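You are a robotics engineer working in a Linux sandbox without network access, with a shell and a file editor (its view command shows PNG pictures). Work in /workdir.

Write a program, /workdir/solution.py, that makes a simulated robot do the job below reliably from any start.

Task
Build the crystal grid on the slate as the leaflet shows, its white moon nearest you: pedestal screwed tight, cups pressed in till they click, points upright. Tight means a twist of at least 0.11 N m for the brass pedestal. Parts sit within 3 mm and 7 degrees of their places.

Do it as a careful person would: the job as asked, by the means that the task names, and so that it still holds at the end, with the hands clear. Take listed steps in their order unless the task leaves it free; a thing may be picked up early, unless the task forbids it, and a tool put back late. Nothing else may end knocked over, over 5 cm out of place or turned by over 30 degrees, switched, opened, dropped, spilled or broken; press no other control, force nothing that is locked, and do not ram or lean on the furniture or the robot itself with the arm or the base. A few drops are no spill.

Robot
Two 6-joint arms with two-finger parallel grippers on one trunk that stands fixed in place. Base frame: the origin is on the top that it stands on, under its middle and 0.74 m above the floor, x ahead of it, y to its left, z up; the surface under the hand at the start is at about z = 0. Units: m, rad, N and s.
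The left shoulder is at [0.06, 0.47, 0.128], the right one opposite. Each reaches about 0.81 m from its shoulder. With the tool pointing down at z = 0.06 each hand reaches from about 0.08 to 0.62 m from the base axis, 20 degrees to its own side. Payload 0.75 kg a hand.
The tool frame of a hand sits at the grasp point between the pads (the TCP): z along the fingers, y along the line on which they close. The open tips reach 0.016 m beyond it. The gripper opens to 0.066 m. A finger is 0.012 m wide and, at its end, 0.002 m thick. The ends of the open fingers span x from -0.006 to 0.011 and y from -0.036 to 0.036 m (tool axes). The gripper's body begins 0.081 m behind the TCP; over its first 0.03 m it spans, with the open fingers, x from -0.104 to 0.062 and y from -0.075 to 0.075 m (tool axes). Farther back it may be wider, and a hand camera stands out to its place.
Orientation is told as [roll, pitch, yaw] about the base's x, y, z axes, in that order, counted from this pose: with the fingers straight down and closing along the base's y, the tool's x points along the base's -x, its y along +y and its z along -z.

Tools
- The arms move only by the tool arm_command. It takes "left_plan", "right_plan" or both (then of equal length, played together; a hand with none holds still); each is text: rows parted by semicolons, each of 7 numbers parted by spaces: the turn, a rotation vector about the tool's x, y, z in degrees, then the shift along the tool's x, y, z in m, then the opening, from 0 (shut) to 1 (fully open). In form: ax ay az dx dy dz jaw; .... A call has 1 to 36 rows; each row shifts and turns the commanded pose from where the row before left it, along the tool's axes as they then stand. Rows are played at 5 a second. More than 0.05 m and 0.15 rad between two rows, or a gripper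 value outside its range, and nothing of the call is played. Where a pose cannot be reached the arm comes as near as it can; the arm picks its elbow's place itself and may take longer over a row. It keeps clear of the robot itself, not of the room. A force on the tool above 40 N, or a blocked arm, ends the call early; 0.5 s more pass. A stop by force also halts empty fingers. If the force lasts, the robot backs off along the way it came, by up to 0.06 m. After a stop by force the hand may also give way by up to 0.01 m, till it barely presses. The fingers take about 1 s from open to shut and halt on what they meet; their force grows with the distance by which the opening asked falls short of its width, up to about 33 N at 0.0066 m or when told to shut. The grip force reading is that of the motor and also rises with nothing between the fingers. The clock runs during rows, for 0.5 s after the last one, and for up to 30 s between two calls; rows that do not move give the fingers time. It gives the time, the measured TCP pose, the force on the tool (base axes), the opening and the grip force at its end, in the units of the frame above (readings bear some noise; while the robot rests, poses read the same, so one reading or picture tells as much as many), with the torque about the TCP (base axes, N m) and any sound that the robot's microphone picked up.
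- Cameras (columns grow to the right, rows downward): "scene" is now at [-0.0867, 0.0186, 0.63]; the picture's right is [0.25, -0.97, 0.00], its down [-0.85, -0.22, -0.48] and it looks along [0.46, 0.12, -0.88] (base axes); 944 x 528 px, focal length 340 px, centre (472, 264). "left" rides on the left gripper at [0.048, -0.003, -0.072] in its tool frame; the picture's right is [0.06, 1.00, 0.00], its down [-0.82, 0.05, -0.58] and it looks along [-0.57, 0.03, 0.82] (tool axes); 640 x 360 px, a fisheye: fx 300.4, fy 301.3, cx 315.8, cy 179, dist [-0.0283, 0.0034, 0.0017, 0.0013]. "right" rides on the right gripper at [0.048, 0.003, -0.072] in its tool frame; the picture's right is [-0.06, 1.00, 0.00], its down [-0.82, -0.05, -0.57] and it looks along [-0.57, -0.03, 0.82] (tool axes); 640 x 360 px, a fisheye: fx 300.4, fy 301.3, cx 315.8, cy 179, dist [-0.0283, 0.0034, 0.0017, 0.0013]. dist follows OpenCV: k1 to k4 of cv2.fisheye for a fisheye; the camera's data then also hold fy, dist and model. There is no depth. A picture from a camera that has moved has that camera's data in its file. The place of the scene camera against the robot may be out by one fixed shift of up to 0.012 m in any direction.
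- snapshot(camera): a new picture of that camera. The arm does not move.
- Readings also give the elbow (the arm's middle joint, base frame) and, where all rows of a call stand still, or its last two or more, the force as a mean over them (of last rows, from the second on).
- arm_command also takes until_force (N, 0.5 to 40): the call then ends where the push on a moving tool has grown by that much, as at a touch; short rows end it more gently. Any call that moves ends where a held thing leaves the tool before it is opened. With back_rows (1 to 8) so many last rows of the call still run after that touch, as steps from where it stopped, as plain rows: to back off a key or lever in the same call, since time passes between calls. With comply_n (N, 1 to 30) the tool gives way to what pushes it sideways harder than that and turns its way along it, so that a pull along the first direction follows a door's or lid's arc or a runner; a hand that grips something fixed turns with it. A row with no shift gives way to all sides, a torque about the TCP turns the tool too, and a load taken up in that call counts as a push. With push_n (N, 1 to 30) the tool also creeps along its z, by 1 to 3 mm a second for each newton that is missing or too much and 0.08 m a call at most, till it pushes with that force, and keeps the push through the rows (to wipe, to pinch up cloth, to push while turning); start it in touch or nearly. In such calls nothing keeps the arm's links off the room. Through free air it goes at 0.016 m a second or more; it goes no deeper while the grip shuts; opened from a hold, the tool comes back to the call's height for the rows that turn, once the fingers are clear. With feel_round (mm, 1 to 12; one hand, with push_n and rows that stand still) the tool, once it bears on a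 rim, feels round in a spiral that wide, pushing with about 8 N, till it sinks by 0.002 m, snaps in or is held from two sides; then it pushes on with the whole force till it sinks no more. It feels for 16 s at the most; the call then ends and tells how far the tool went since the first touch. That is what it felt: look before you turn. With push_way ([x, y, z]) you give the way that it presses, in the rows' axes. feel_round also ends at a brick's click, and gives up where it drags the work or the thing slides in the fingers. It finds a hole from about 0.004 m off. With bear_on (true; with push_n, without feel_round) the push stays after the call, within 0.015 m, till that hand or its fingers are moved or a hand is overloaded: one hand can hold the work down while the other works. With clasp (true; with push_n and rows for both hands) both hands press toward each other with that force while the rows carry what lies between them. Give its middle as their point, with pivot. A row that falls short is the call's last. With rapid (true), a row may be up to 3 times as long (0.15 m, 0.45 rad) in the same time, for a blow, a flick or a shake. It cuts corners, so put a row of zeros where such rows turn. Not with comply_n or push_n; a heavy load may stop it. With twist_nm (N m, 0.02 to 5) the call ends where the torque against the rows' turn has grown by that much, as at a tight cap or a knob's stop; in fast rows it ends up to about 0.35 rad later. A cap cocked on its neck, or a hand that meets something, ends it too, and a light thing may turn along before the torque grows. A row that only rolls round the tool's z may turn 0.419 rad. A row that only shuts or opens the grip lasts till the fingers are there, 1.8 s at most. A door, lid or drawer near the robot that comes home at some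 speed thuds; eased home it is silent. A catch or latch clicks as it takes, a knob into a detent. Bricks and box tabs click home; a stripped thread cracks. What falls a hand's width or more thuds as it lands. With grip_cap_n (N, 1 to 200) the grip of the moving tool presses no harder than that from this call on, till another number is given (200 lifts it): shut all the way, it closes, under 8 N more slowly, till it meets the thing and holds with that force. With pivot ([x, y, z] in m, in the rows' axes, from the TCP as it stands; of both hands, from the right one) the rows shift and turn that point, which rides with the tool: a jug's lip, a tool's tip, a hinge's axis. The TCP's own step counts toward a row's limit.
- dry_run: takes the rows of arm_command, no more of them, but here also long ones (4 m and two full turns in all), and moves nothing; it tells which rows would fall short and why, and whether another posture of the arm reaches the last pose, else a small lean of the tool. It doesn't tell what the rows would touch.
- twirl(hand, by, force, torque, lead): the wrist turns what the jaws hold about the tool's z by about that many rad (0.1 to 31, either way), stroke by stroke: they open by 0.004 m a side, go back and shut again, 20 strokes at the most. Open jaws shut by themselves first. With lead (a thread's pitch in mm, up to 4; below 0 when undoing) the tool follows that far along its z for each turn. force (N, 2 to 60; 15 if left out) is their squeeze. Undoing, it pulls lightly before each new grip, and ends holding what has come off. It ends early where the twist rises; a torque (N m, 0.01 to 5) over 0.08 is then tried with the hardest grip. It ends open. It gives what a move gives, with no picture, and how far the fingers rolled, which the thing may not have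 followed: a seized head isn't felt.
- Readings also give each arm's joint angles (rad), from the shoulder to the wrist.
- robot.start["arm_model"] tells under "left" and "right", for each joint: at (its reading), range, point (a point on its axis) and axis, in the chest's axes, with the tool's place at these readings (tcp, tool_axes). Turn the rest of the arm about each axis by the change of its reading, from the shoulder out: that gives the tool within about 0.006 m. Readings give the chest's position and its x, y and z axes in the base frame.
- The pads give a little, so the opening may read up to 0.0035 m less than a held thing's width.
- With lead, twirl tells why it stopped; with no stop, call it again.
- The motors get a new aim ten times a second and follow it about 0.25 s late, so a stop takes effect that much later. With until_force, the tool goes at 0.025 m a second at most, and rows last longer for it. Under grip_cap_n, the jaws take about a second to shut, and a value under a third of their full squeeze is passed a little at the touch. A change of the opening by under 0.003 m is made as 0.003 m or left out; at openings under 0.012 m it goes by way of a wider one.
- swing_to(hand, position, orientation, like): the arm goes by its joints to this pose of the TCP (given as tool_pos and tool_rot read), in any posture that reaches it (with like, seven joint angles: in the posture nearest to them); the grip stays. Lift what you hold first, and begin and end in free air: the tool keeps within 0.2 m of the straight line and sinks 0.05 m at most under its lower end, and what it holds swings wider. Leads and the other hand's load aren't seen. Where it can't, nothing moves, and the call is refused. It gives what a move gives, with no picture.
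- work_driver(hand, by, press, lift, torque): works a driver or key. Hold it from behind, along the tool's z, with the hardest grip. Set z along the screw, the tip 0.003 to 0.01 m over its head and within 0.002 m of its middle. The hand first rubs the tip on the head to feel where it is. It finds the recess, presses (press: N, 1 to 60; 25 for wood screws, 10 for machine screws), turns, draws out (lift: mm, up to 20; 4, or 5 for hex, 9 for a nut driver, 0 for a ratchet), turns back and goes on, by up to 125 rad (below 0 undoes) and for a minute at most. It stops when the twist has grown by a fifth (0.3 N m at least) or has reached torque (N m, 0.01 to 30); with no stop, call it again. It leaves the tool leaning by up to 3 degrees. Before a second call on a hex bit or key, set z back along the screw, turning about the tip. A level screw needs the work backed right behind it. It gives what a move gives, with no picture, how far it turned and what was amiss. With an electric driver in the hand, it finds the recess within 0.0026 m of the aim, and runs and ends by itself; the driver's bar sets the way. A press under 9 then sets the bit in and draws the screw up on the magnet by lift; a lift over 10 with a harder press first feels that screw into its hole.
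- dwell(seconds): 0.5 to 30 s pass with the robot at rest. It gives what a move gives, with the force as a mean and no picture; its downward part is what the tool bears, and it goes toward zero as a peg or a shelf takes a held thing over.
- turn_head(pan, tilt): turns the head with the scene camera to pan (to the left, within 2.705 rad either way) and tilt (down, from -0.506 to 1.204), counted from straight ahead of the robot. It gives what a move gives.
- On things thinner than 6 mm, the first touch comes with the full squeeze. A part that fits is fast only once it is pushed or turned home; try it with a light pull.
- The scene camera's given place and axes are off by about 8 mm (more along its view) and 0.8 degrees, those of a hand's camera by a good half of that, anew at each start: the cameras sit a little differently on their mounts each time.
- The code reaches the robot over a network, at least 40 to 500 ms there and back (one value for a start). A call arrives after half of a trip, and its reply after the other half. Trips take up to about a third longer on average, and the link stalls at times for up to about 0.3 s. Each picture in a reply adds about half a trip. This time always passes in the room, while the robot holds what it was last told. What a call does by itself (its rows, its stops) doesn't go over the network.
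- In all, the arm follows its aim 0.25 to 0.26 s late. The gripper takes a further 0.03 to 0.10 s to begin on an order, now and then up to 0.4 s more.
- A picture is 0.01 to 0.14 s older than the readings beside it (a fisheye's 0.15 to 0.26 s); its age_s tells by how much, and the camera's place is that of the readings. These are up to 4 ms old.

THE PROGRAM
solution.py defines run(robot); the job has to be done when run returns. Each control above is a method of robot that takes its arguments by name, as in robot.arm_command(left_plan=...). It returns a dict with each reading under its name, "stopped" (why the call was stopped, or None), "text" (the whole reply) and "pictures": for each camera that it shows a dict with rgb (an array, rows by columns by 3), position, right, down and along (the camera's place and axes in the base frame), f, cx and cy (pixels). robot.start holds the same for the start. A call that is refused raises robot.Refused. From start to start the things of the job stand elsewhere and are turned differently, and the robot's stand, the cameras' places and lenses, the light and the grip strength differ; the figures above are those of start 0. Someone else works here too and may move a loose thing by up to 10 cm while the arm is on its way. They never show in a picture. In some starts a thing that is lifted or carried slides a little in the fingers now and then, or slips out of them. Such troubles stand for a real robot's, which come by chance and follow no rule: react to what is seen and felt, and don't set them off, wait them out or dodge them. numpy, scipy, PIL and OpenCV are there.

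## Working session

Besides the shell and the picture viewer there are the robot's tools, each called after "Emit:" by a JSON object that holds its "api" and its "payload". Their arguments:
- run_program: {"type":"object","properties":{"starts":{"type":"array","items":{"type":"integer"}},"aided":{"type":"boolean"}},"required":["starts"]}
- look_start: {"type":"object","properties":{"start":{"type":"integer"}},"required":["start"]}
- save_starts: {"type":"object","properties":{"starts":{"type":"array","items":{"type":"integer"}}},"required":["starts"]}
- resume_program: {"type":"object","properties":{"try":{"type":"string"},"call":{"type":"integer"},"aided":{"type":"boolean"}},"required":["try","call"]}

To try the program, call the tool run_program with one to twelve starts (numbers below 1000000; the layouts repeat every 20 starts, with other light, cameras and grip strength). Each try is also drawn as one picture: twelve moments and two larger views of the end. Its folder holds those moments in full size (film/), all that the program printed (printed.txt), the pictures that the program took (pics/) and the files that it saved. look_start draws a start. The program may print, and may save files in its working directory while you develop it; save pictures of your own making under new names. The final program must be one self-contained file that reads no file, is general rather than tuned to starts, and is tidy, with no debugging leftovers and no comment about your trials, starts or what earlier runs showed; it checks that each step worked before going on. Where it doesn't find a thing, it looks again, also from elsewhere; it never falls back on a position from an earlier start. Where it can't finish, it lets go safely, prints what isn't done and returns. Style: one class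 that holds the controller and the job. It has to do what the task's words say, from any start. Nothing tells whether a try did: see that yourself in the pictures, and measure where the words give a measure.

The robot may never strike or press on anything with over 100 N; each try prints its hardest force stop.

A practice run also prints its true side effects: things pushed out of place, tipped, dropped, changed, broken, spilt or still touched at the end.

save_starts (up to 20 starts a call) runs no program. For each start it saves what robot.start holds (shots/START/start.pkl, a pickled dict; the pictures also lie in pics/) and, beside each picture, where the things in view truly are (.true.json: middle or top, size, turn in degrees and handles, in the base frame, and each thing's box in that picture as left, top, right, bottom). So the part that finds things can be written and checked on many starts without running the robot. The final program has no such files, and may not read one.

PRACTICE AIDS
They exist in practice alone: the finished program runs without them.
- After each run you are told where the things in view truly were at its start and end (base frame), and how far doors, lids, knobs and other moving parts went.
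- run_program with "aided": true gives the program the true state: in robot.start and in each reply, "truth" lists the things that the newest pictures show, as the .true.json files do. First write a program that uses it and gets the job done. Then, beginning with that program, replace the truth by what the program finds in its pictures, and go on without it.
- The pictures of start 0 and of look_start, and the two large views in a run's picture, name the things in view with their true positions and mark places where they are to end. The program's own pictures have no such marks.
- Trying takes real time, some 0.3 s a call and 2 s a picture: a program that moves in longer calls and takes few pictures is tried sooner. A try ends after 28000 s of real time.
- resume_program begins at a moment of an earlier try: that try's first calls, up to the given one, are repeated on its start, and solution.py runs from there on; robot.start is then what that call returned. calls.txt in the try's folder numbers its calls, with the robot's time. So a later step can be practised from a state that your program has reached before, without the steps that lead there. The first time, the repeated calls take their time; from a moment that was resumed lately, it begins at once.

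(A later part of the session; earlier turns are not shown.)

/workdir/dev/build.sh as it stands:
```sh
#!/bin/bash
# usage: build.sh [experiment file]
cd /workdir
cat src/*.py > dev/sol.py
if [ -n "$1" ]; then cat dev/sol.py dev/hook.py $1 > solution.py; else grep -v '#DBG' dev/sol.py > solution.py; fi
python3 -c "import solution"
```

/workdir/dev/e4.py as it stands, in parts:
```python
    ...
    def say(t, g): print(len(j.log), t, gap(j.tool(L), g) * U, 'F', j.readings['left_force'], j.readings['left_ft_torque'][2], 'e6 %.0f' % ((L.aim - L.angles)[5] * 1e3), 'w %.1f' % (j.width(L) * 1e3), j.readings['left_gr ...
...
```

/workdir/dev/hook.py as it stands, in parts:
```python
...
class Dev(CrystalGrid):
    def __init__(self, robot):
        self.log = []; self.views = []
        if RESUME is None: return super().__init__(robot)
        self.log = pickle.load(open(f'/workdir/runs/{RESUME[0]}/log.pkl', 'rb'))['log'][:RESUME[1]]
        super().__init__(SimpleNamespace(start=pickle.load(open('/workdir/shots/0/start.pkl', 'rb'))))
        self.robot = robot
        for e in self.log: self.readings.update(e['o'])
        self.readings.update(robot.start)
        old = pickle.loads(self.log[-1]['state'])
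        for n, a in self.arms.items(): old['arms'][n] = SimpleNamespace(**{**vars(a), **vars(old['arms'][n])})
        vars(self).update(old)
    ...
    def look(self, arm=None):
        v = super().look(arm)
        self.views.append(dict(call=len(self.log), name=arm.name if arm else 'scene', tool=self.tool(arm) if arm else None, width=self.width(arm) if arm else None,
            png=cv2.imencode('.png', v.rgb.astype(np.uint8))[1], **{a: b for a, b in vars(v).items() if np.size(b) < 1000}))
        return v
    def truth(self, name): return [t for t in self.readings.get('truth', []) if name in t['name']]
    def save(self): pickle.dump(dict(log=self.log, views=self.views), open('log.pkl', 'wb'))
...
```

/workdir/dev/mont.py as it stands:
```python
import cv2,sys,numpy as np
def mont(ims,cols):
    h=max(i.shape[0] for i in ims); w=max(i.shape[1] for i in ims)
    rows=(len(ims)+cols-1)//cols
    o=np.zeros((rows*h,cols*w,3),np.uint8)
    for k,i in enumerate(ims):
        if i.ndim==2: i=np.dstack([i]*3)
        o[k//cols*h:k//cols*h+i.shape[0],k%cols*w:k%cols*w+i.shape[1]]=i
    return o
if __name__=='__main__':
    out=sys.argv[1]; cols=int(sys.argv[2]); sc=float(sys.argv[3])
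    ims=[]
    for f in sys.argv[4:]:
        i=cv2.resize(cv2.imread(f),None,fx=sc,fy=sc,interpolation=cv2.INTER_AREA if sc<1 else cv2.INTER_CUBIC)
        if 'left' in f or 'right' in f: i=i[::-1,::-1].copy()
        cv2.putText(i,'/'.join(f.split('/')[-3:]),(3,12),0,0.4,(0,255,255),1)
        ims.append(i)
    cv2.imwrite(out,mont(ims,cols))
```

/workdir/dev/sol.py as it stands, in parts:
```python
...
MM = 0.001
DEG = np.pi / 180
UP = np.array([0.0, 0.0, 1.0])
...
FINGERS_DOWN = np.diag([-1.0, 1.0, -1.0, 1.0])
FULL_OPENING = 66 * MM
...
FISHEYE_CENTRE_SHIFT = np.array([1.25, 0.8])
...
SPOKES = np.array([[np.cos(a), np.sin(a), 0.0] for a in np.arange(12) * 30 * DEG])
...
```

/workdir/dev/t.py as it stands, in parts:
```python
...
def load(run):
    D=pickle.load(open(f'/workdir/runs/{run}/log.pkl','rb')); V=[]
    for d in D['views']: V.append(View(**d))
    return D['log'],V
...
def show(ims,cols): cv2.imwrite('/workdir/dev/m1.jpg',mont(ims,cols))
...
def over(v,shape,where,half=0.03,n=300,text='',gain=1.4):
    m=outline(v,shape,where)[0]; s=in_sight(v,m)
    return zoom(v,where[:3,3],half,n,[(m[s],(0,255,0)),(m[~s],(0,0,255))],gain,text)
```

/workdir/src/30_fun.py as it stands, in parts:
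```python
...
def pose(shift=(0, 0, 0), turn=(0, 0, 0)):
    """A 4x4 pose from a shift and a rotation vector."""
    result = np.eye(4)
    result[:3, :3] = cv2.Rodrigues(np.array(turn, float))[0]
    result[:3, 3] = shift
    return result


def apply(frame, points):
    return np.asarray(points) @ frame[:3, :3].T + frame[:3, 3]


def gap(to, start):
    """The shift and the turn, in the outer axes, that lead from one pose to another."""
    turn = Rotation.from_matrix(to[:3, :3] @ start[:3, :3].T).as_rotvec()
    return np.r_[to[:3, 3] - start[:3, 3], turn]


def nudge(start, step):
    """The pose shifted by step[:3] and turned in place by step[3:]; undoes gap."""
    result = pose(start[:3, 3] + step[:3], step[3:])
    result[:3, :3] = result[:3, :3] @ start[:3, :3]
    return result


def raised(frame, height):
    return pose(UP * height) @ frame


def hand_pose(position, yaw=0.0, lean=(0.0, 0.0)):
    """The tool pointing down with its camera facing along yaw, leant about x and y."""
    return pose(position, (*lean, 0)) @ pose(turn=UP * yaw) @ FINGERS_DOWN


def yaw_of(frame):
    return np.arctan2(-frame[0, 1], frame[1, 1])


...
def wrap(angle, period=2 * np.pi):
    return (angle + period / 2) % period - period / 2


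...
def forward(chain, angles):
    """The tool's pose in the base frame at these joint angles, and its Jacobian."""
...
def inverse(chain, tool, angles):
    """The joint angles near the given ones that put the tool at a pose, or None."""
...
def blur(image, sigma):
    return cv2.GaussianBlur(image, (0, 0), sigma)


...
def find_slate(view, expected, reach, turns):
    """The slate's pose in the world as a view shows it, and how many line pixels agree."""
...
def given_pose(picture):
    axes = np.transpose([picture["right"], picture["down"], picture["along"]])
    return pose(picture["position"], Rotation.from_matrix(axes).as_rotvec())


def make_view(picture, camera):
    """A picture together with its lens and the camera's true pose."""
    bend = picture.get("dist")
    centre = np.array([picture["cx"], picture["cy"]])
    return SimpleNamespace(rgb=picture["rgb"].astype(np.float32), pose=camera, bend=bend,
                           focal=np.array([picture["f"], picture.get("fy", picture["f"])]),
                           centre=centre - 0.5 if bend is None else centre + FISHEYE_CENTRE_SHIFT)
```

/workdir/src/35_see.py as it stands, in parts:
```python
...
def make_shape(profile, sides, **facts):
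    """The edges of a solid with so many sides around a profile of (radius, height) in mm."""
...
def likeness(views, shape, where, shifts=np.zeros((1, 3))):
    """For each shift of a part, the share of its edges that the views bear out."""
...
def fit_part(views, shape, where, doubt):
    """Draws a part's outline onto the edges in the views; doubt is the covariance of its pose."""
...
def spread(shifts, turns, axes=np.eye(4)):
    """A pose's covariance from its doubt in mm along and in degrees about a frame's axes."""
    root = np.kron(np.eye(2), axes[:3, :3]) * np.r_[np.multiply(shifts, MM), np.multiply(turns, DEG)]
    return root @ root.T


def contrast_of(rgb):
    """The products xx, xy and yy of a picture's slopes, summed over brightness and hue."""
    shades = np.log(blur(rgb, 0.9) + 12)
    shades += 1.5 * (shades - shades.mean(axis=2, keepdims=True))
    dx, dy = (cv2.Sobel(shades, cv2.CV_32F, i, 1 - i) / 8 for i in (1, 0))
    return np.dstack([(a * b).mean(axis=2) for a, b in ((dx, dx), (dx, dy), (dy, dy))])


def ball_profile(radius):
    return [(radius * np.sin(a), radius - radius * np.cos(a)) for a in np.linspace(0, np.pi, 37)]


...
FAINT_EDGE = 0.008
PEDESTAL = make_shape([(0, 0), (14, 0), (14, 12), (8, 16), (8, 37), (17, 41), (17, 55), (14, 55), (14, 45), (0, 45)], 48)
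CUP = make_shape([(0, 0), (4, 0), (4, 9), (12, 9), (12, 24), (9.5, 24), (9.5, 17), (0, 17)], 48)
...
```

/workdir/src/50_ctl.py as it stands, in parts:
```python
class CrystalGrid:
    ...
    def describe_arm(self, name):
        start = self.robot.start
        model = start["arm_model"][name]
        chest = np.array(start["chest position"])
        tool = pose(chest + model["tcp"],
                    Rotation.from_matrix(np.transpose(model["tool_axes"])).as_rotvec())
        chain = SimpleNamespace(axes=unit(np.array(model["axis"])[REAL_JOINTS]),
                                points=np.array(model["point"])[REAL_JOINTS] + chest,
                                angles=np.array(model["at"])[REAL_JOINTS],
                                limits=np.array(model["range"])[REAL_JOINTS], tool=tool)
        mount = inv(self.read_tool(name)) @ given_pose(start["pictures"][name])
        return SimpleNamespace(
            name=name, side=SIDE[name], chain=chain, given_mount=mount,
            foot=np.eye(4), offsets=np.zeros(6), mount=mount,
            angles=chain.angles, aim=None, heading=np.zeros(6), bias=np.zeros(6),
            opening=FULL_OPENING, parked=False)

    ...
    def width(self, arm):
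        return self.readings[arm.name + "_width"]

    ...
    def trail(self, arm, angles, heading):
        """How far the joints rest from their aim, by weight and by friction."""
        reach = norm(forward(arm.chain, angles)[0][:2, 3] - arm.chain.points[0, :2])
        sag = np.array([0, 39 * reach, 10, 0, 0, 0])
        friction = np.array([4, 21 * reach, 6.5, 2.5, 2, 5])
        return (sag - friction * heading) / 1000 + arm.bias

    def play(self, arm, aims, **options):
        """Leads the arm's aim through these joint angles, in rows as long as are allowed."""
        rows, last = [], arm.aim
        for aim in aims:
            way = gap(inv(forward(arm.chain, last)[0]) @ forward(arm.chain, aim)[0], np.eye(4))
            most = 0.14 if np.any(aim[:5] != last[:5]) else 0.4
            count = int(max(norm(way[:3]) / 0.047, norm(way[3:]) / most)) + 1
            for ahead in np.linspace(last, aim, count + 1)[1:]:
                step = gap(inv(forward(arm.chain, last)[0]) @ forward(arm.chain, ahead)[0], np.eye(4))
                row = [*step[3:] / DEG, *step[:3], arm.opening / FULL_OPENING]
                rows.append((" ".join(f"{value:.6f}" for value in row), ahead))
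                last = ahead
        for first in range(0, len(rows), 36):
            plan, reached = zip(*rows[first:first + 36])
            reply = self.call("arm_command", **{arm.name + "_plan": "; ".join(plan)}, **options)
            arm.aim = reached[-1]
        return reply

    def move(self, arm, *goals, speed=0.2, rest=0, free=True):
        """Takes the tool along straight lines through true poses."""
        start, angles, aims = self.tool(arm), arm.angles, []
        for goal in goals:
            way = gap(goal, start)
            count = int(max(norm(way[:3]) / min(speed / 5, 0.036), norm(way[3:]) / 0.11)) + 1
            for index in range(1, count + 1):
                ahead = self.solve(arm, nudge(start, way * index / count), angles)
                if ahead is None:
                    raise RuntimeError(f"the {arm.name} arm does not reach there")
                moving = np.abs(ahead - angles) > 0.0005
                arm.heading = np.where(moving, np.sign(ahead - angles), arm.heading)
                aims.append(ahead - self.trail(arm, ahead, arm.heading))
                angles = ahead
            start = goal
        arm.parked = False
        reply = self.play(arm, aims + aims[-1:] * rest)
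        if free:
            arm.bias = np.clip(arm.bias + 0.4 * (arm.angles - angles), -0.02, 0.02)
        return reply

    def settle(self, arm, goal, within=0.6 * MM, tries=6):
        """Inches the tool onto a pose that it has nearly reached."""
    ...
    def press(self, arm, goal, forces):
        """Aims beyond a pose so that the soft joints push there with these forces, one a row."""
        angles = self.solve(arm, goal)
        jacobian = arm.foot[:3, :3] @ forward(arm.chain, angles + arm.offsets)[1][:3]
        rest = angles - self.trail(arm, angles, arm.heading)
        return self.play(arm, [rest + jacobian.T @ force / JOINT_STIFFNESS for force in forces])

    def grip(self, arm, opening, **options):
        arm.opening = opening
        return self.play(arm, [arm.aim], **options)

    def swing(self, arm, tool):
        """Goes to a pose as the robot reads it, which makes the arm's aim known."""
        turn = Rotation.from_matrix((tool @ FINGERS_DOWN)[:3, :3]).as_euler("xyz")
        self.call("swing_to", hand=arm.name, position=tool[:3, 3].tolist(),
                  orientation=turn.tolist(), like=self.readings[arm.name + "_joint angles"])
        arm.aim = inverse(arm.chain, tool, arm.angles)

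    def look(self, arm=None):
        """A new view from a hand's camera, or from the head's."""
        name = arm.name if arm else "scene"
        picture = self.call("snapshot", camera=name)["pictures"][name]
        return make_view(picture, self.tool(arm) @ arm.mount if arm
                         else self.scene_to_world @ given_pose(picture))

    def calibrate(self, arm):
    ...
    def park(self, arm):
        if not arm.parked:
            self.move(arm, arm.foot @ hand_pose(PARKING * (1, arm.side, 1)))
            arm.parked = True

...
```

```bash
cd /workdir && python3 - <<'E'
p='src/35_see.py'; s=open(p).read()
a=s.index('def contrast_of'); b=s.index('def ball_profile')
s=s[:a]+'''def contrast_of(rgb):
    """The products xx, xy and yy of a picture's relative slopes in brightness and hue."""
    dx, dy = (cv2.Sobel(blur(rgb, 0.9), cv2.CV_32F, i, 1 - i) / 8 / (blur(rgb, 6) + 12) for i in (1, 0))
    dx, dy = (2.5 * slope - 1.5 * slope.mean(axis=2, keepdims=True) for slope in (dx, dy))
    return np.dstack([(a * b).mean(axis=2) for a, b in ((dx, dx), (dx, dy), (dy, dy))])


'''+s[b:]
a=s.index('PEDESTAL =')
s=s[:a]+'''PEDESTAL = make_shape([(0, 0), (14, 0), (14, 12), (8, 16), (8, 37), (17, 41), (17, 55), (14, 55), (14, 45), (0, 45)], 48,
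                      rolls=False, grasp=(0, 0, 23), width=34, stored=11.5, seated=27.5, entry=10)
CUP = make_shape([(0, 0), (4, 0), (4, 9), (12, 9), (12, 24), (9.5, 24), (9.5, 17), (0, 17)], 48,
                 rolls=False, grasp=(2, 0, 16.5), width=24, stored=0, seated=3, entry=9)
POINT = make_shape([(0, 0), (11.55, 0), (11.55, 42), (1.2, 56), (0, 56)], 6,
                   rolls=False, grasp=(2, 0, 11), width=20, stored=14, seated=17, entry=11)
BALL = make_shape(ball_profile(15), 48, rolls=True, grasp=(2, 0, 6), width=30, stored=5, seated=26.6, entry=3)
AMETHYST = make_shape(ball_profile(22), 48, rolls=True, grasp=(2, 0, 4), width=44, stored=11, seated=72, entry=5)
CARRY_HEIGHT = 0.11


class Setback(Exception):
    """A step did not work out."""

'''
open(p,'w').write(s)

p='src/30_fun.py'; s=open(p).read()
a=s.index('def make_view')
s=s[:a]+'''def make_view(picture, camera, tool=None, width=None):
    """A picture together with its lens, the camera's true pose and the hand that carries it."""
    rgb, bend = picture["rgb"].astype(np.float32), picture.get("dist")
    centre = np.array([picture["cx"], picture["cy"]])
    return SimpleNamespace(rgb=rgb, contrast=contrast_of(rgb), pose=camera, tool=tool, width=width, bend=bend,
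                           focal=np.array([picture["f"], picture.get("fy", picture["f"])]),
                           centre=centre - 0.5 if bend is None else centre + FISHEYE_CENTRE_SHIFT)
'''
open(p,'w').write(s)

p='src/50_ctl.py'; s=open(p).read()
s=s.replace('''        return make_view(picture, self.tool(arm) @ arm.mount if arm
                         else self.scene_to_world @ given_pose(picture))
''','''        if arm is None:
            return make_view(picture, self.scene_to_world @ given_pose(picture))
        return make_view(picture, self.tool(arm) @ arm.mount, self.tool(arm), self.width(arm))
''')
s=s.replace('''            arm.aim = reached[-1]
''','''            arm.aim = reached[-1]
            if reply["stopped"] or "out of reach" in reply["text"]:
                self.lose_aim(arm)
                raise Setback(reply["stopped"] or f"the {arm.name} arm fell short")
''')
s=s.replace('''    def move(self''','''    def lose_aim(self, arm):
        """Takes a guess at the aim after the robot has changed it by itself."""
        arm.aim = arm.angles - self.trail(arm, arm.angles, 0)
        arm.aim_known = False

    def move(self''')
s=s.replace("RuntimeError","Setback").replace("aim=None,","aim=None, aim_known=False,")
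s=s.replace('''        arm.aim = inverse(arm.chain, tool, arm.angles)
''','''        arm.aim, arm.aim_known = inverse(arm.chain, tool, arm.angles), True
''')
open(p,'w').write(s)
p='dev/hook.py'; s=open(p).read()
s=s.replace(" tool=self.tool(arm) if arm else None, width=self.width(arm) if arm else None,","")
s=s.replace("    def truth(self","""    def say(self, t, arm, g):
        r, n = self.readings, arm.name
        print('%4d %5.0fs' % (len(self.log), r['clock']), t, gap(self.tool(arm), g) * U, 'F', r[n + '_force'], r[n + '_ft_torque'][2], 'e6 %.0f' % ((arm.aim - arm.angles)[5] * 1e3), 'w %.1f' % (self.width(arm) * 1e3), r[n + '_grasp_force'])
    def tag(self, **k): self.views[-1].update(k)
    def truth(self""")
s=s.replace("for n, a in self.arms.items(): old","for n, a in self.arms.items(): a.aim_known = True; old")
open(p,'w').write(s)
E
cat > src/60_job.py <<'E'
    # ------------------------------------------------------------ handling one part

    def reach_pose(self, arm, position):
        """The tool at a position, facing away from its shoulder and leaning out if that is far."""
        way = (position - apply(arm.foot, arm.chain.points[0]))[:2]
        lean = np.clip(5 * (norm(way) - 0.53), 0, 0.7)
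        return hand_pose(position, np.arctan2(way[1], way[0])) @ pose(turn=(0, -lean, 0))

    def tool_for(self, arm, shape, where, held):
        """The handiest tool pose that has a part, held in this way, at a place."""
        handy = self.reach_pose(arm, where[:3, 3])
        if shape.rolls:
            return handy @ pose(-held[:3, 3])
        turn = wrap(yaw_of(handy) - yaw_of(where @ inv(held)))
        return where @ pose(turn=UP * (turn - wrap(turn, 2 * np.pi / shape.sides))) @ inv(held)

    def rise(self, arm, height=CARRY_HEIGHT, rest=0):
        tool = self.tool(arm)
        if tool[2, 3] < height - 0.025:
            self.move(arm, raised(tool, 0.02), speed=0.05, free=False)
        self.move(arm, raised(tool, height - tool[2, 3]), rest=rest)
        if not arm.aim_known:
            self.swing(arm, forward(arm.chain, arm.aim)[0])

    def travel(self, arm, goal, height=CARRY_HEIGHT, rest=0):
        for other in self.arms.values():
            if other is not arm:
                self.park(other)
        self.move(arm, raised(goal, height - goal[2, 3]), rest=rest)

    def pick(self, arm, shape, where):
        held = pose(np.multiply(shape.grasp, MM)) @ FINGERS_DOWN
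        arm.opening = min((shape.width + 20) * MM, FULL_OPENING)
        self.travel(arm, self.tool_for(arm, shape, where, held), rest=2)
        views = [self.look(arm)]
        guess = where #DBG
        where, score = search_part(views, shape, [where @ pose(turn=UP * a) for a in np.arange(0, 2 * np.pi / shape.sides - 0.01, 7.5 * DEG)], 12 * MM)
        where = fit_part(views, shape, where, spread((3, 3, 1), (1, 1, 5)))
        print('  far ', gap(where, guess) * U, '%.2f %.2f' % (score, likeness(views, shape, where)[0])); self.tag(what='far', where=where) #DBG
        self.move(arm, raised(self.tool_for(arm, shape, where, held), 0.025), rest=2)
        views.append(self.look(arm))
        where = fit_part(views, shape, where, spread((3, 3, 3), (1, 1, 5)))
        print('  near', gap(where, guess) * U, '%.2f' % likeness(views[1:], shape, where)[0]); self.tag(what='near', where=where) #DBG
        goal = self.tool_for(arm, shape, pose(where[:3, 3], UP * yaw_of(where)), held)
        self.move(arm, goal, speed=0.06)
        self.settle(arm, goal, 0.8 * MM)
        self.say('at grasp', arm, goal) #DBG
        self.grip(arm, 0)
        self.say('gripped', arm, goal) #DBG
        held = inv(self.tool(arm)) @ where
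        held[1, 3] = 0
        self.rise(arm)
        return held

    def in_hand(self, view, shape, held):
        """How a part lies in the fingers now."""
        where = fit_part([view], shape, view.tool @ held, spread((2, 0.5, 2), (0.5, 4, 0.5), view.tool))
        print('  held', gap(FINGERS_DOWN @ held, np.eye(4)) * U, '->', gap(FINGERS_DOWN @ inv(view.tool) @ where, FINGERS_DOWN @ held) * U, '%.2f' % likeness([view], shape, where)[0], 'w %.1f' % (view.width * 1e3)); self.tag(what='held', where=where, held=held) #DBG
        return inv(view.tool) @ where

    def line_up(self, arm, shape, held, seat, turn=0.0):
        """Holds a part just over its seat; gives the tool's pose for the seated part."""
        goal = self.tool_for(arm, shape, seat, held)
        self.travel(arm, goal)
        seat = goal @ held @ pose(turn=UP * turn)
        self.move(arm, raised(seat @ inv(held), (shape.entry + 14) * MM), rest=2)
        view = self.look(arm)
        held = self.in_hand(view, shape, held)
        slate, agreeing = find_slate(view, self.slate, 0, 0) #DBG
        print('  slate', gap(slate @ seat, seat) * U, agreeing) #DBG
        goal = seat @ inv(held)
        self.move(arm, raised(goal, (shape.entry + 3) * MM), speed=0.05)
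        self.settle(arm, raised(goal, (shape.entry + 2.5) * MM))
        self.say('lined up', arm, goal) #DBG
        return goal

    def height_over(self, arm, goal):
        return self.tool(arm)[2, 3] - goal[2, 3]

    def sink(self, arm, goal, within, twist):
        """Lets a part down into its hole, rocking it where it catches."""
        height, catches = self.height_over(arm, goal), 0
        while height > within:
            self.move(arm, raised(goal, max(height - 4 * MM, -MM)), speed=0.015, free=False)
            self.say('sink', arm, goal) #DBG
            if self.height_over(arm, goal) > max(height - MM, within):
                catches += 1
                if catches > 4:
                    return False
                low = raised(goal, height - 2.5 * MM)
                self.move(arm, *(nudge(low, np.r_[SPOKES[3 * k % 12] * catches * 0.6 * MM, UP * twist * (-1) ** k])
                                 for k in range(8)), low, free=False)
                self.say('rock', arm, goal) #DBG
            height = self.height_over(arm, goal)
        return True

    def let_go(self, arm, shape):
        self.press(arm, self.tool(arm), [0 * UP])
        self.grip(arm, min((shape.width + 14) * MM, FULL_OPENING))

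    def click_in(self, arm, goal):
        for force in (12, 18, 24, 30):
            reply = self.press(arm, raised(goal, MM), [-UP * (force - 3), -UP * force])
            self.say('press %d' % force, arm, goal) #DBG
            if "snap" in reply["text"] or "click" in reply["text"]:
                return True
        return False

E
cat >> src/35_see.py <<'E'

def search_part(views, shape, poses, reach):
    """The best of some poses of a part, each slid around on the level, and its likeness."""
    steps = np.arange(-reach, reach + MM, 1.2 * MM)
    shifts = np.array(list(itertools.product(steps, steps, [0])))
    scores = np.array([likeness(views, shape, where, shifts) for where in poses])
    best, shift = np.unravel_index(scores.argmax(), scores.shape)
    return pose(shifts[shift]) @ poses[best], scores.max()

E
cat > dev/e5.py <<'E'
RESUME=('005_start1', 39)
def experiment(j):
    L, R = j.arms['left'], j.arms['right']
    W = lambda x, y, z: np.array([x - 0.218, y + 0.0005, z - 0.025])
    def tr(): j.look(L); print(j.truth('pedestal'))
    held = j.pick(L, PEDESTAL, pose(W(.323, .23, .0365)))
    g = j.line_up(L, PEDESTAL, held, pose(UP * 0.0275), 2.8); tr()
    for k in range(3):
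        j.move(L, raised(g, j.height_over(L, g) - 3 * MM), speed=0.015, free=False); j.say('down', L, g)
    def spin(q6): return j.play(L, [np.r_[L.aim[:5], q6]])
    def turn(g, by, n):
        for k in range(n):
            g = pose(turn=-UP * by) @ g
            j.move(L, raised(g, j.height_over(L, g) - 2 * MM), free=False); j.say('turn %.2f' % L.angles[5], L, g)
            if abs((L.aim - L.angles)[5]) > 0.035: return None
        return g
    g = turn(g, 0.7, 8); tr()
    if j.height_over(L, g) > 5 * MM: return
    for by, n in ((1.4, 4), (0.35, 16), (0.1, 15)):
        j.let_go(L, PEDESTAL); spin(2.8)
        z = j.tool(L)[2, 3]
        g = pose(turn=UP * 2.8) @ j.reach_pose(L, UP * 0.0505)
        j.settle(L, raised(g, 1 * MM)); j.say('back', L, g); tr(); j.grip(L, 0); j.say('shut', L, g)
        g = turn(g, by, n); tr()
        if g is None: break
    j.let_go(L, PEDESTAL); j.rise(L, rest=2); tr()
E
dev/build.sh dev/e5.py
```

```text
(no output)
```

Emit:
{"api": "resume_program", "payload": {"try": "005_start1", "call": 39, "aided": true}}

```text
start 1: the program ran to its end; ended at 111 s after 31 calls; force stops 0; side effects: none; picture: runs/010_start1/film.png
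truly, at the start (base frame, m): amethyst ball middle [0.323, -0.23, 0.036], turned 90.0 degrees; red stone ball middle [0.176, -0.265, 0.03], turned 90.0 degrees; milky quartz point middle [0.118, 0.34, 0.039], turned 98.0 degrees; orange stone ball middle [0.176, 0.265, 0.03], turned 90.0 degrees; pink calcite point middle [0.183, 0.34, 0.039], turned 115.0 degrees; yellow stone ball middle [0.108, -0.265, 0.03], turned 90.0 degrees; milky quartz point middle [0.248, 0.34, 0.039], turned 132.0 degrees; green stone ball middle [0.108, 0.265, 0.03], turned 90.0 degrees; pink calcite point middle [0.118, -0.34, 0.039], turned 149.0 degrees; teal stone ball middle [0.244, -0.265, 0.03], turned 90.0 degrees; milky quartz point middle [0.183, -0.34, 0.039], turned 166.0 degrees; blue stone ball middle [0.244, 0.265, 0.03], turned 90.0 degrees; pink calcite point middle [0.248, -0.34, 0.039], turned -177.0 degrees; brass pedestal middle [0.323, 0.23, 0.037], turned 90.0 degrees; brass cup middle [0.118, 0.195, 0.025], turned 90.0 degrees; brass cup middle [0.178, 0.195, 0.025], turned 90.0 degrees
truly, at the end (base frame, m): amethyst ball middle [0.323, -0.23, 0.036], turned 90.0 degrees; red stone ball middle [0.176, -0.265, 0.03], turned 90.0 degrees; milky quartz point middle [0.118, 0.34, 0.039], turned 98.0 degrees; orange stone ball middle [0.176, 0.265, 0.03], turned 90.0 degrees; pink calcite point middle [0.183, 0.34, 0.039], turned 115.0 degrees; yellow stone ball middle [0.108, -0.265, 0.03], turned 90.0 degrees; milky quartz point middle [0.248, 0.34, 0.039], turned 132.0 degrees; green stone ball middle [0.108, 0.265, 0.03], turned 90.0 degrees; pink calcite point middle [0.118, -0.34, 0.039], turned 149.0 degrees; teal stone ball middle [0.244, -0.265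, 0.03], turned 90.0 degrees; milky quartz point middle [0.183, -0.34, 0.039], turned 166.0 degrees; blue stone ball middle [0.244, 0.265, 0.03], turned 90.0 degrees; pink calcite point middle [0.248, -0.34, 0.039], turned -177.0 degrees; brass pedestal middle [0.218, 0.0, 0.055], turned -100.0 degrees; brass cup middle [0.118, 0.195, 0.025], turned 90.0 degrees; brass cup middle [0.178, 0.195, 0.025], turned 90.0 degrees
 -1.1  -1.2  45.2] -> [-1.3  0.   1.6  0.1  1.8 -0. ] 0.67 w 31.3
  slate [-0.   0.2  0.  -0.1 -0.   0.1] 2732
  54    89s lined up [ 0.5  0.3 11.3  0.1 -0.   0.2] F [3.5, -7.4, -1.8] 0.0 e6 4 w 31.3 20.7
[{'name': 'brass pedestal', 'centre': [0.218, 0.0, 0.064], 'size': [0.034, 0.034, 0.055], 'yaw': -140.0, 'tilt': 1, 'foot_top_z': [0.037, 0.092]}]
  56    91s down [-0.4 -0.5  9.1  0.1  0.2  0.1] F [0.4, 0.4, 0.1] 0.04 e6 -5 w 31.3 20.7
  57    92s down [-0.2 -0.5  7.2  0.   0.1  0.1] F [0.1, -1.8, 0.5] 0.02 e6 -5 w 31.3 20.9
  58    93s down [ 0.1 -0.3  5.7 -0.1 -0.   0.1] F [0.3, -1.6, 0.8] 0.03 e6 -5 w 31.3 21.0
  59    95s turn 2.06 [-0.1  0.9  5.1 -0.1  0.1  0.2] F [-1.8, 4.8, -1.4] 0.0 e6 -5 w 31.3 20.7
  60    97s turn 1.37 [ 0.6 -0.3  3.9  0.1 -0.2  0.2] F [-0.1, 2.4, 0.5] 0.03 e6 -8 w 31.3 20.8
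  61    99s turn 0.67 [ 0.5  0.1  3.  -0.  -0.2 -0.1] F [2.9, -4.5, -2.9] 0.06 e6 -3 w 31.3 21.6
  62   101s turn -0.03 [ 0.5 -0.2  2.9 -0.1 -0.1  0.2] F [2.1, -5.0, -1.4] 0.04 e6 -8 w 31.3 20.6
  63   103s turn -0.73 [ 0.2 -0.2  2.8  0.2 -0.2  0.2] F [2.9, -4.3, -1.0] 0.09 e6 -9 w 31.3 20.9
  64   105s turn -1.43 [-0.  -0.2  2.7  0.1 -0.1  0.2] F [1.1, -4.2, -0.7] 0.08 e6 -8 w 31.3 21.1
  65   107s turn -2.14 [-0.2 -0.   2.4 -0.1  0.1  0.3] F [-1.1, 1.0, 4.3] 0.02 e6 -7 w 31.3 21.2
  66   109s turn -2.84 [-0.2  0.2  2.3 -0.1 -0.   0.3] F [-2.5, 6.7, 0.1] 0.06 e6 -9 w 31.3 20.9
[{'name': 'brass pedestal', 'centre': [0.218, 0.0, 0.055], 'size': [0.034, 0.034, 0.055], 'yaw': -100.0, 'tilt': 0, 'foot_top_z': [0.028, 0.083]}]
Traceback (most recent call last):
  File "solution.py", line 750, in run
    try: experiment(job)
         ~~~~~~~~~~^^^^^
  File "solution.py", line 773, in experiment
    j.let_go(L, PEDESTAL); spin(2.8)
                           ~~~~^^^^^
  File "solution.py", line 763, in spin
    def spin(q6): return j.play(L, [np.r_[L.aim[:5], q6]])
                         ~~~~~~^^^^^^^^^^^^^^^^^^^^^^^^^^^
  File "solution.py", line 484, in play
    reply = self.call("arm_command", **{arm.name + "_plan": "; ".join(plan)}, **options)
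  File "solution.py", line 731, in call
    o = super().call(control, **k)
  File "solution.py", line 438, in call
    reply = getattr(self.robot, control)(**arguments)
Refused: row 1 steps farther than a row can; nothing moved
```

```bash
cd /workdir && head -12 runs/010_start1/printed.txt && python3 - <<'E'
p='src/50_ctl.py'; s=open(p).read()
s=s.replace('''            way = gap(inv(forward(arm.chain, last)[0]) @ forward(arm.chain, aim)[0], np.eye(4))
            most = 0.14 if np.any(aim[:5] != last[:5]) else 0.4
            count = int(max(norm(way[:3]) / 0.047, norm(way[3:]) / most)) + 1
''','''            way = forward(arm.chain, (last + aim) / 2)[1] @ (aim - last)
            most = 0.14 if np.any(aim[:5] != last[:5]) else 0.4
            count = int(max(norm(way[:3]) / 0.047, norm(way[3:]) / most)) + 1
''')
open(p,'w').write(s)
s=open('dev/e5.py').read()
s=s.replace("('005_start1', 39)","('010_start1', 67)")
a=s.index('    held = j.pick'); b=s.index('    def spin'); s=s[:a]+s[b:]
a=s.index('    g = turn(g, 0.7'); b=s.index('    for by, n'); s=s[:a]+s[b:]
open('dev/e6.py','w').write(s)
E
dev/build.sh dev/e6.py; cd dev; cat > b7.py <<'E'
from t import *
log,V=load('010_start1')
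show([over(v,PEDESTAL,v.where,0.04,600,v.what) for v in V if 'where' in vars(v)],3)
E
python3 b7.py
```

```text
  far  [ 1.  -0.8 -1.9 -0.8 -0.5  0. ] 0.74 0.71
  near [ 1.1 -1.3 -2.  -1.4 -0.8  0. ] 0.70
  44    74s at grasp [ 0.6  0.1  1.6 -0.3 -0.4 -0.1] F [1.2, 0.6, 1.8] 0.0 e6 4 w 54.0 0.0
  45    75s gripped [-0.5  0.3  0.3  0.1 -0.2 -0.2] F [-0.3, 0.1, 1.4] -0.04 e6 2 w 31.3 21.4
  held [  0.6   0.  -23.3  -1.1  -1.2  45.2] -> [-1.3  0.   1.6  0.1  1.8 -0. ] 0.67 w 31.3
  slate [-0.   0.2  0.  -0.1 -0.   0.1] 2732
  54    89s lined up [ 0.5  0.3 11.3  0.1 -0.   0.2] F [3.5, -7.4, -1.8] 0.0 e6 4 w 31.3 20.7
[{'name': 'brass pedestal', 'centre': [0.218, 0.0, 0.064], 'size': [0.034, 0.034, 0.055], 'yaw': -140.0, 'tilt': 1, 'foot_top_z': [0.037, 0.092]}]
  56    91s down [-0.4 -0.5  9.1  0.1  0.2  0.1] F [0.4, 0.4, 0.1] 0.04 e6 -5 w 31.3 20.7
  57    92s down [-0.2 -0.5  7.2  0.   0.1  0.1] F [0.1, -1.8, 0.5] 0.02 e6 -5 w 31.3 20.9
  58    93s down [ 0.1 -0.3  5.7 -0.1 -0.   0.1] F [0.3, -1.6, 0.8] 0.03 e6 -5 w 31.3 21.0
  59    95s turn 2.06 [-0.1  0.9  5.1 -0.1  0.1  0.2] F [-1.8, 4.8, -1.4] 0.0 e6 -5 w 31.3 20.7
```

View /workdir/dev/m1.jpg

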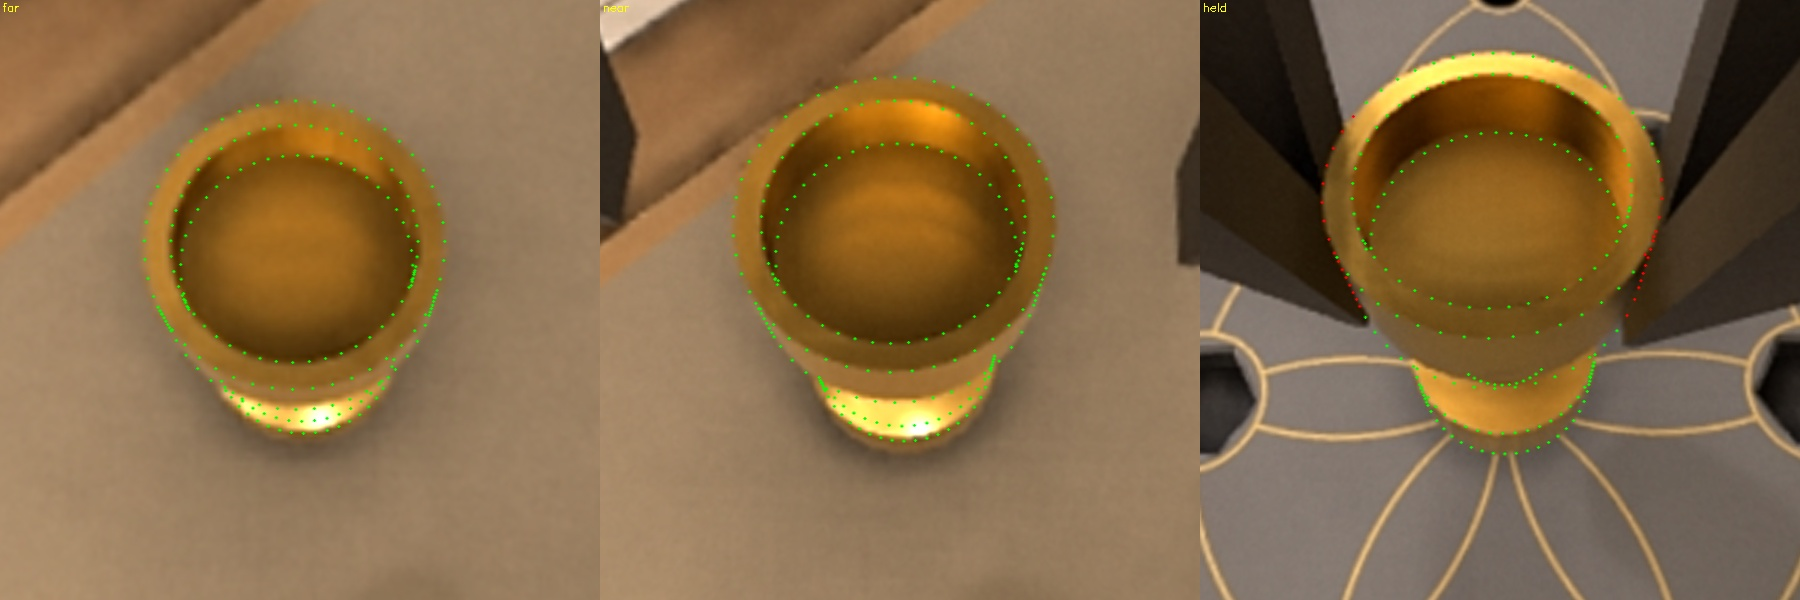

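Emit:
{"api": "resume_program", "payload": {"try": "010_start1", "call": 67, "aided": true}}

```text
start 1: the program ran to its end; ended at 191 s after 67 calls; force stops 0; side effects: none; picture: runs/011_start1/film.png
truly, at the start (base frame, m): amethyst ball middle [0.323, -0.23, 0.036], turned 90.0 degrees; red stone ball middle [0.176, -0.265, 0.03], turned 90.0 degrees; milky quartz point middle [0.118, 0.34, 0.039], turned 98.0 degrees; orange stone ball middle [0.176, 0.265, 0.03], turned 90.0 degrees; pink calcite point middle [0.183, 0.34, 0.039], turned 115.0 degrees; yellow stone ball middle [0.108, -0.265, 0.03], turned 90.0 degrees; milky quartz point middle [0.248, 0.34, 0.039], turned 132.0 degrees; green stone ball middle [0.108, 0.265, 0.03], turned 90.0 degrees; pink calcite point middle [0.118, -0.34, 0.039], turned 149.0 degrees; teal stone ball middle [0.244, -0.265, 0.03], turned 90.0 degrees; milky quartz point middle [0.183, -0.34, 0.039], turned 166.0 degrees; blue stone ball middle [0.244, 0.265, 0.03], turned 90.0 degrees; pink calcite point middle [0.248, -0.34, 0.039], turned -177.0 degrees; brass pedestal middle [0.323, 0.23, 0.037], turned 90.0 degrees; brass cup middle [0.118, 0.195, 0.025], turned 90.0 degrees; brass cup middle [0.178, 0.195, 0.025], turned 90.0 degrees
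truly, at the end (base frame, m): amethyst ball middle [0.323, -0.23, 0.036], turned 90.0 degrees; red stone ball middle [0.176, -0.265, 0.03], turned 90.0 degrees; milky quartz point middle [0.118, 0.34, 0.039], turned 98.0 degrees; orange stone ball middle [0.176, 0.265, 0.03], turned 90.0 degrees; pink calcite point middle [0.183, 0.34, 0.039], turned 115.0 degrees; yellow stone ball middle [0.108, -0.265, 0.03], turned 90.0 degrees; milky quartz point middle [0.248, 0.34, 0.039], turned 132.0 degrees; green stone ball middle [0.108, 0.265, 0.03], turned 90.0 degrees; pink calcite point middle [0.118, -0.34, 0.039], turned 149.0 degrees; teal stone ball middle [0.244, -0.265, 0.03], turned 90.0 degrees; milky quartz point middle [0.183, -0.34, 0.039], turned 166.0 degrees; blue stone ball middle [0.244, 0.265, 0.03], turned 90.0 degrees; pink calcite point middle [0.248, -0.34, 0.039], turned -177.0 degrees; brass pedestal middle [0.218, 0.0, 0.053], turned -108.0 degrees; brass cup middle [0.118, 0.195, 0.025], turned 90.0 degrees; brass cup middle [0.178, 0.195, 0.025], turned 90.0 degrees
w 32.0 21.5
 102   160s turn -2.07 [-0.8 -0.  -0.7 -0.1 -0.   0. ] F [0.6, -0.2, 9.0] 0.1 e6 -5 w 32.0 20.9
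 103   161s turn -2.42 [-0.6  0.2 -0.8  0.  -0.   0.1] F [-2.3, 7.1, 6.4] 0.07 e6 -6 w 32.0 21.3
 104   163s turn -2.77 [-0.6  0.4 -0.9  0.  -0.1  0.1] F [-1.8, 6.0, 5.1] 0.09 e6 -7 w 32.0 21.5
[{'name': 'brass pedestal', 'centre': [0.218, 0.0, 0.053], 'size': [0.034, 0.034, 0.055], 'yaw': -22.0, 'tilt': 0, 'foot_top_z': [0.026, 0.081]}]
 111   171s back [ 0.5  0.   0.2 -0.2  0.   0.1] F [3.1, -8.1, 0.1] 0.01 e6 6 w 48.2 0.0
[{'name': 'brass pedestal', 'centre': [0.218, 0.0, 0.053], 'size': [0.034, 0.034, 0.055], 'yaw': -22.0, 'tilt': 0, 'foot_top_z': [0.026, 0.081]}]
 113   173s shut [ 0.  -0.2  0.2 -0.2  0.   0.1] F [2.2, -6.5, 0.2] 0.0 e6 5 w 31.7 21.0
 114   173s turn 2.73 [ 0.  -0.2  0.2 -0.2  0.   0.2] F [-0.2, 1.0, 5.8] 0.05 e6 -5 w 31.7 21.3
 115   174s turn 2.62 [ 0.1 -0.2  0.1 -0.2  0.  -0.1] F [0.6, 0.4, 6.2] 0.05 e6 -0 w 31.7 20.7
 116   175s turn 2.53 [ 0.1 -0.2  0.1 -0.3  0.1  0.1] F [-0.7, 0.2, 6.9] 0.06 e6 -3 w 31.7 20.7
 117   176s turn 2.42 [ 0.1 -0.2  0.1 -0.3  0.2  0.1] F [0.9, 0.0, 5.6] 0.06 e6 -1 w 31.7 21.0
 118   177s turn 2.32 [ 0.2 -0.3  0.1 -0.3  0.1 -0.1] F [-0.8, 0.2, 5.9] 0.07 e6 1 w 31.7 20.4
 119   177s turn 2.22 [ 0.2 -0.2  0.  -0.2  0.1  0. ] F [-1.8, 5.3, 1.7] 0.1 e6 -1 w 31.7 20.8
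 120   178s turn 2.13 [ 0.2 -0.3  0.  -0.1  0.   0.2] F [0.6, 1.3, 5.0] 0.08 e6 -5 w 31.7 21.1
 121   179s turn 2.03 [ 0.2 -0.3  0.  -0.2 -0.   0.1] F [1.1, -0.3, 7.7] 0.07 e6 -4 w 31.7 21.2
 122   180s turn 1.92 [ 0.3 -0.3  0.  -0.3  0.   0.1] F [1.0, -0.4, 7.4] 0.08 e6 -3 w 31.7 20.9
 123   181s turn 1.83 [ 0.3 -0.3 -0.1 -0.3 -0.1  0.2] F [-0.3, 3.2, 3.0] 0.09 e6 -7 w 31.7 21.2
 124   182s turn 1.73 [ 0.3 -0.4 -0.1 -0.2 -0.1  0.2] F [0.2, -0.1, 5.1] 0.06 e6 -7 w 31.7 21.1
 125   182s turn 1.62 [ 0.3 -0.4 -0.1 -0.3 -0.1 -0.1] F [0.3, 0.5, 6.6] 0.09 e6 -1 w 31.7 20.3
 126   183s turn 1.53 [ 0.3 -0.4 -0.1 -0.2 -0.2  0.2] F [0.0, -0.1, 5.7] 0.04 e6 -8 w 31.7 20.7
 127   184s turn 1.43 [ 0.3 -0.5 -0.1 -0.2 -0.2  0.2] F [-0.2, 1.7, 1.8] 0.08 e6 -7 w 31.7 21.4
 128   185s turn 1.32 [ 0.3 -0.5 -0.2 -0.3 -0.1 -0.1] F [-0.6, 2.1, 1.4] 0.08 e6 -1 w 31.7 20.5
[{'name': 'brass pedestal', 'centre': [0.218, 0.0, 0.053], 'size': [0.034, 0.034, 0.055], 'yaw': -108.0, 'tilt': 0, 'foot_top_z': [0.026, 0.081]}]
[{'name': 'brass pedestal', 'centre': [0.218, 0.0, 0.053], 'size': [0.034, 0.034, 0.055], 'yaw': -108.0, 'tilt': 0, 'foot_top_z': [0.026, 0.081]}]
```

```bash
cd /workdir && sed "s/'name': 'brass pedestal', //; s/'size': \[0.034, 0.034, 0.055\], //" runs/011_start1/printed.txt
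```

```text
  72   116s back [ 0.4 -0.3  2.1 -0.2 -0.1 -0. ] F [1.1, 0.9, 1.2] -0.03 e6 7 w 48.2 0.0
[{'centre': [0.218, 0.0, 0.055], 'yaw': -100.0, 'tilt': 0, 'foot_top_z': [0.028, 0.083]}]
  74   117s shut [ 0.2  0.3  1.5  0.1 -0.   0.1] F [2.0, -1.4, 7.2] -0.07 e6 5 w 31.7 21.0
  75   120s turn 1.43 [ 0.5  0.   1.3 -0.2 -0.3 -0. ] F [0.8, 1.7, 3.4] 0.05 e6 -3 w 31.7 21.3
  76   124s turn 0.02 [ 0.1 -0.2  1.1 -0.4 -0.2 -0.2] F [1.1, 1.0, 5.9] 0.07 e6 -0 w 31.7 21.4
  77   127s turn -1.37 [-0.5 -0.   0.8 -0.2 -0.1  0.1] F [-0.8, 0.8, 7.5] 0.06 e6 -6 w 31.7 21.2
  78   130s turn -2.77 [-0.4  0.4  0.5 -0.1 -0.2 -0. ] F [-0.6, 6.2, 5.0] 0.02 e6 -5 w 31.7 21.5
[{'centre': [0.218, 0.0, 0.054], 'yaw': -62.0, 'tilt': 0, 'foot_top_z': [0.027, 0.082]}]
  86   139s back [-0.1 -0.2  0.1 -0.4  0.1  0.2] F [1.9, -7.0, -0.3] -0.04 e6 5 w 47.5 0.1
[{'centre': [0.218, 0.0, 0.054], 'yaw': -62.0, 'tilt': 0, 'foot_top_z': [0.027, 0.082]}]
  88   140s shut [ 0.4  1.1  0.3 -0.1  0.1  0.4] F [1.5, -6.4, 0.3] -0.07 e6 5 w 32.0 20.4
  89   142s turn 2.48 [0.7 1.  0.2 0.1 0.  0.5] F [-4.4, 10.5, 1.0] 0.09 e6 -10 w 32.0 21.2
  90   143s turn 2.13 [ 0.9  0.7  0.1  0.  -0.   0.2] F [-0.8, 5.0, 4.7] 0.07 e6 -6 w 32.0 21.2
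  91   145s turn 1.77 [ 1.1  0.2  0.1  0.1 -0.1 -0.1] F [-2.2, 10.3, 1.3] 0.06 e6 -1 w 32.0 21.6
  92   146s turn 1.42 [ 1.2 -0.1  0.1 -0.1 -0.   0.1] F [-0.1, 1.9, 3.6] 0.06 e6 -2 w 32.0 20.6
  93   148s turn 1.07 [ 1.2 -0.2  0.  -0.1 -0.  -0.1] F [-0.2, 4.1, 2.8] 0.09 e6 1 w 32.0 20.8
  94   149s turn 0.72 [ 1.1 -0.5 -0.3 -0.1 -0.  -0.2] F [0.7, -0.4, 6.0] 0.05 e6 2 w 32.0 21.0
  95   150s turn 0.37 [ 0.9 -0.8 -0.3 -0.2 -0.1 -0.3] F [0.0, 0.2, 6.8] 0.08 e6 3 w 32.0 21.0
  96   152s turn 0.02 [ 0.6 -1.  -0.4 -0.3 -0.  -0. ] F [0.4, 0.9, 6.2] 0.06 e6 -1 w 32.0 21.3
  97   153s turn -0.32 [ 0.3 -1.1 -0.3 -0.3  0.1  0.1] F [-1.8, 2.3, 4.6] 0.12 e6 -3 w 32.0 20.6
  98   154s turn -0.67 [-0.1 -0.9 -0.4 -0.3  0.1  0.2] F [-0.9, 1.9, 4.1] 0.06 e6 -5 w 32.0 20.9
  99   156s turn -1.03 [-0.5 -0.8 -0.6 -0.3  0.2 -0.3] F [-0.9, 2.3, 7.8] 0.06 e6 4 w 32.0 20.9
 100   157s turn -1.37 [-0.8 -0.5 -0.7 -0.2 -0.   0. ] F [0.5, -2.0, 9.0] 0.1 e6 -5 w 32.0 20.5
 101   159s turn -1.73 [-0.8 -0.3 -0.6 -0.1 -0.  -0.2] F [-0.1, 2.8, 7.5] 0.08 e6 -2 w 32.0 21.5
 102   160s turn -2.07 [-0.8 -0.  -0.7 -0.1 -0.   0. ] F [0.6, -0.2, 9.0] 0.1 e6 -5 w 32.0 20.9
 103   161s turn -2.42 [-0.6  0.2 -0.8  0.  -0.   0.1] F [-2.3, 7.1, 6.4] 0.07 e6 -6 w 32.0 21.3
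 104   163s turn -2.77 [-0.6  0.4 -0.9  0.  -0.1  0.1] F [-1.8, 6.0, 5.1] 0.09 e6 -7 w 32.0 21.5
[{'centre': [0.218, 0.0, 0.053], 'yaw': -22.0, 'tilt': 0, 'foot_top_z': [0.026, 0.081]}]
 111   171s back [ 0.5  0.   0.2 -0.2  0.   0.1] F [3.1, -8.1, 0.1] 0.01 e6 6 w 48.2 0.0
[{'centre': [0.218, 0.0, 0.053], 'yaw': -22.0, 'tilt': 0, 'foot_top_z': [0.026, 0.081]}]
 113   173s shut [ 0.  -0.2  0.2 -0.2  0.   0.1] F [2.2, -6.5, 0.2] 0.0 e6 5 w 31.7 21.0
 114   173s turn 2.73 [ 0.  -0.2  0.2 -0.2  0.   0.2] F [-0.2, 1.0, 5.8] 0.05 e6 -5 w 31.7 21.3
 115   174s turn 2.62 [ 0.1 -0.2  0.1 -0.2  0.  -0.1] F [0.6, 0.4, 6.2] 0.05 e6 -0 w 31.7 20.7
 116   175s turn 2.53 [ 0.1 -0.2  0.1 -0.3  0.1  0.1] F [-0.7, 0.2, 6.9] 0.06 e6 -3 w 31.7 20.7
 117   176s turn 2.42 [ 0.1 -0.2  0.1 -0.3  0.2  0.1] F [0.9, 0.0, 5.6] 0.06 e6 -1 w 31.7 21.0
 118   177s turn 2.32 [ 0.2 -0.3  0.1 -0.3  0.1 -0.1] F [-0.8, 0.2, 5.9] 0.07 e6 1 w 31.7 20.4
 119   177s turn 2.22 [ 0.2 -0.2  0.  -0.2  0.1  0. ] F [-1.8, 5.3, 1.7] 0.1 e6 -1 w 31.7 20.8
 120   178s turn 2.13 [ 0.2 -0.3  0.  -0.1  0.   0.2] F [0.6, 1.3, 5.0] 0.08 e6 -5 w 31.7 21.1
 121   179s turn 2.03 [ 0.2 -0.3  0.  -0.2 -0.   0.1] F [1.1, -0.3, 7.7] 0.07 e6 -4 w 31.7 21.2
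 122   180s turn 1.92 [ 0.3 -0.3  0.  -0.3  0.   0.1] F [1.0, -0.4, 7.4] 0.08 e6 -3 w 31.7 20.9
 123   181s turn 1.83 [ 0.3 -0.3 -0.1 -0.3 -0.1  0.2] F [-0.3, 3.2, 3.0] 0.09 e6 -7 w 31.7 21.2
 124   182s turn 1.73 [ 0.3 -0.4 -0.1 -0.2 -0.1  0.2] F [0.2, -0.1, 5.1] 0.06 e6 -7 w 31.7 21.1
 125   182s turn 1.62 [ 0.3 -0.4 -0.1 -0.3 -0.1 -0.1] F [0.3, 0.5, 6.6] 0.09 e6 -1 w 31.7 20.3
 126   183s turn 1.53 [ 0.3 -0.4 -0.1 -0.2 -0.2  0.2] F [0.0, -0.1, 5.7] 0.04 e6 -8 w 31.7 20.7
 127   184s turn 1.43 [ 0.3 -0.5 -0.1 -0.2 -0.2  0.2] F [-0.2, 1.7, 1.8] 0.08 e6 -7 w 31.7 21.4
 128   185s turn 1.32 [ 0.3 -0.5 -0.2 -0.3 -0.1 -0.1] F [-0.6, 2.1, 1.4] 0.08 e6 -1 w 31.7 20.5
[{'centre': [0.218, 0.0, 0.053], 'yaw': -108.0, 'tilt': 0, 'foot_top_z': [0.026, 0.081]}]
[{'centre': [0.218, 0.0, 0.053], 'yaw': -108.0, 'tilt': 0, 'foot_top_z': [0.026, 0.081]}]
```

```bash
cd /workdir && cat > dev/e7.py <<'E'
RESUME=('011_start1', 129)
def experiment(j):
    L, R = j.arms['left'], j.arms['right']
    def tr(): j.look(L); print([(t['centre'], t['yaw']) for t in j.truth('pedestal')], gap(find_slate(j.look(L), j.slate, 0, 0)[0], j.slate) * U)
    g = hand_pose(UP * 0.0505, yaw_of(j.tool(L))); n = 0
    for k in range(60):
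        g = pose(turn=-UP * (0.1 if n == 0 else 0.04)) @ g
        j.move(L, raised(g, j.height_over(L, g) - 1 * MM), free=False)
        if j.readings['left_ft_torque'][2] > 0.13 or n: n += 1; j.say('turn %.2f' % L.angles[5], L, g); tr()
        if n > 9 or j.readings['left_ft_torque'][2] > 0.6 or L.angles[5] < -2.8: break
    print(L.angles[5])
E
dev/build.sh dev/e7.py
```

```text
(no output)
```

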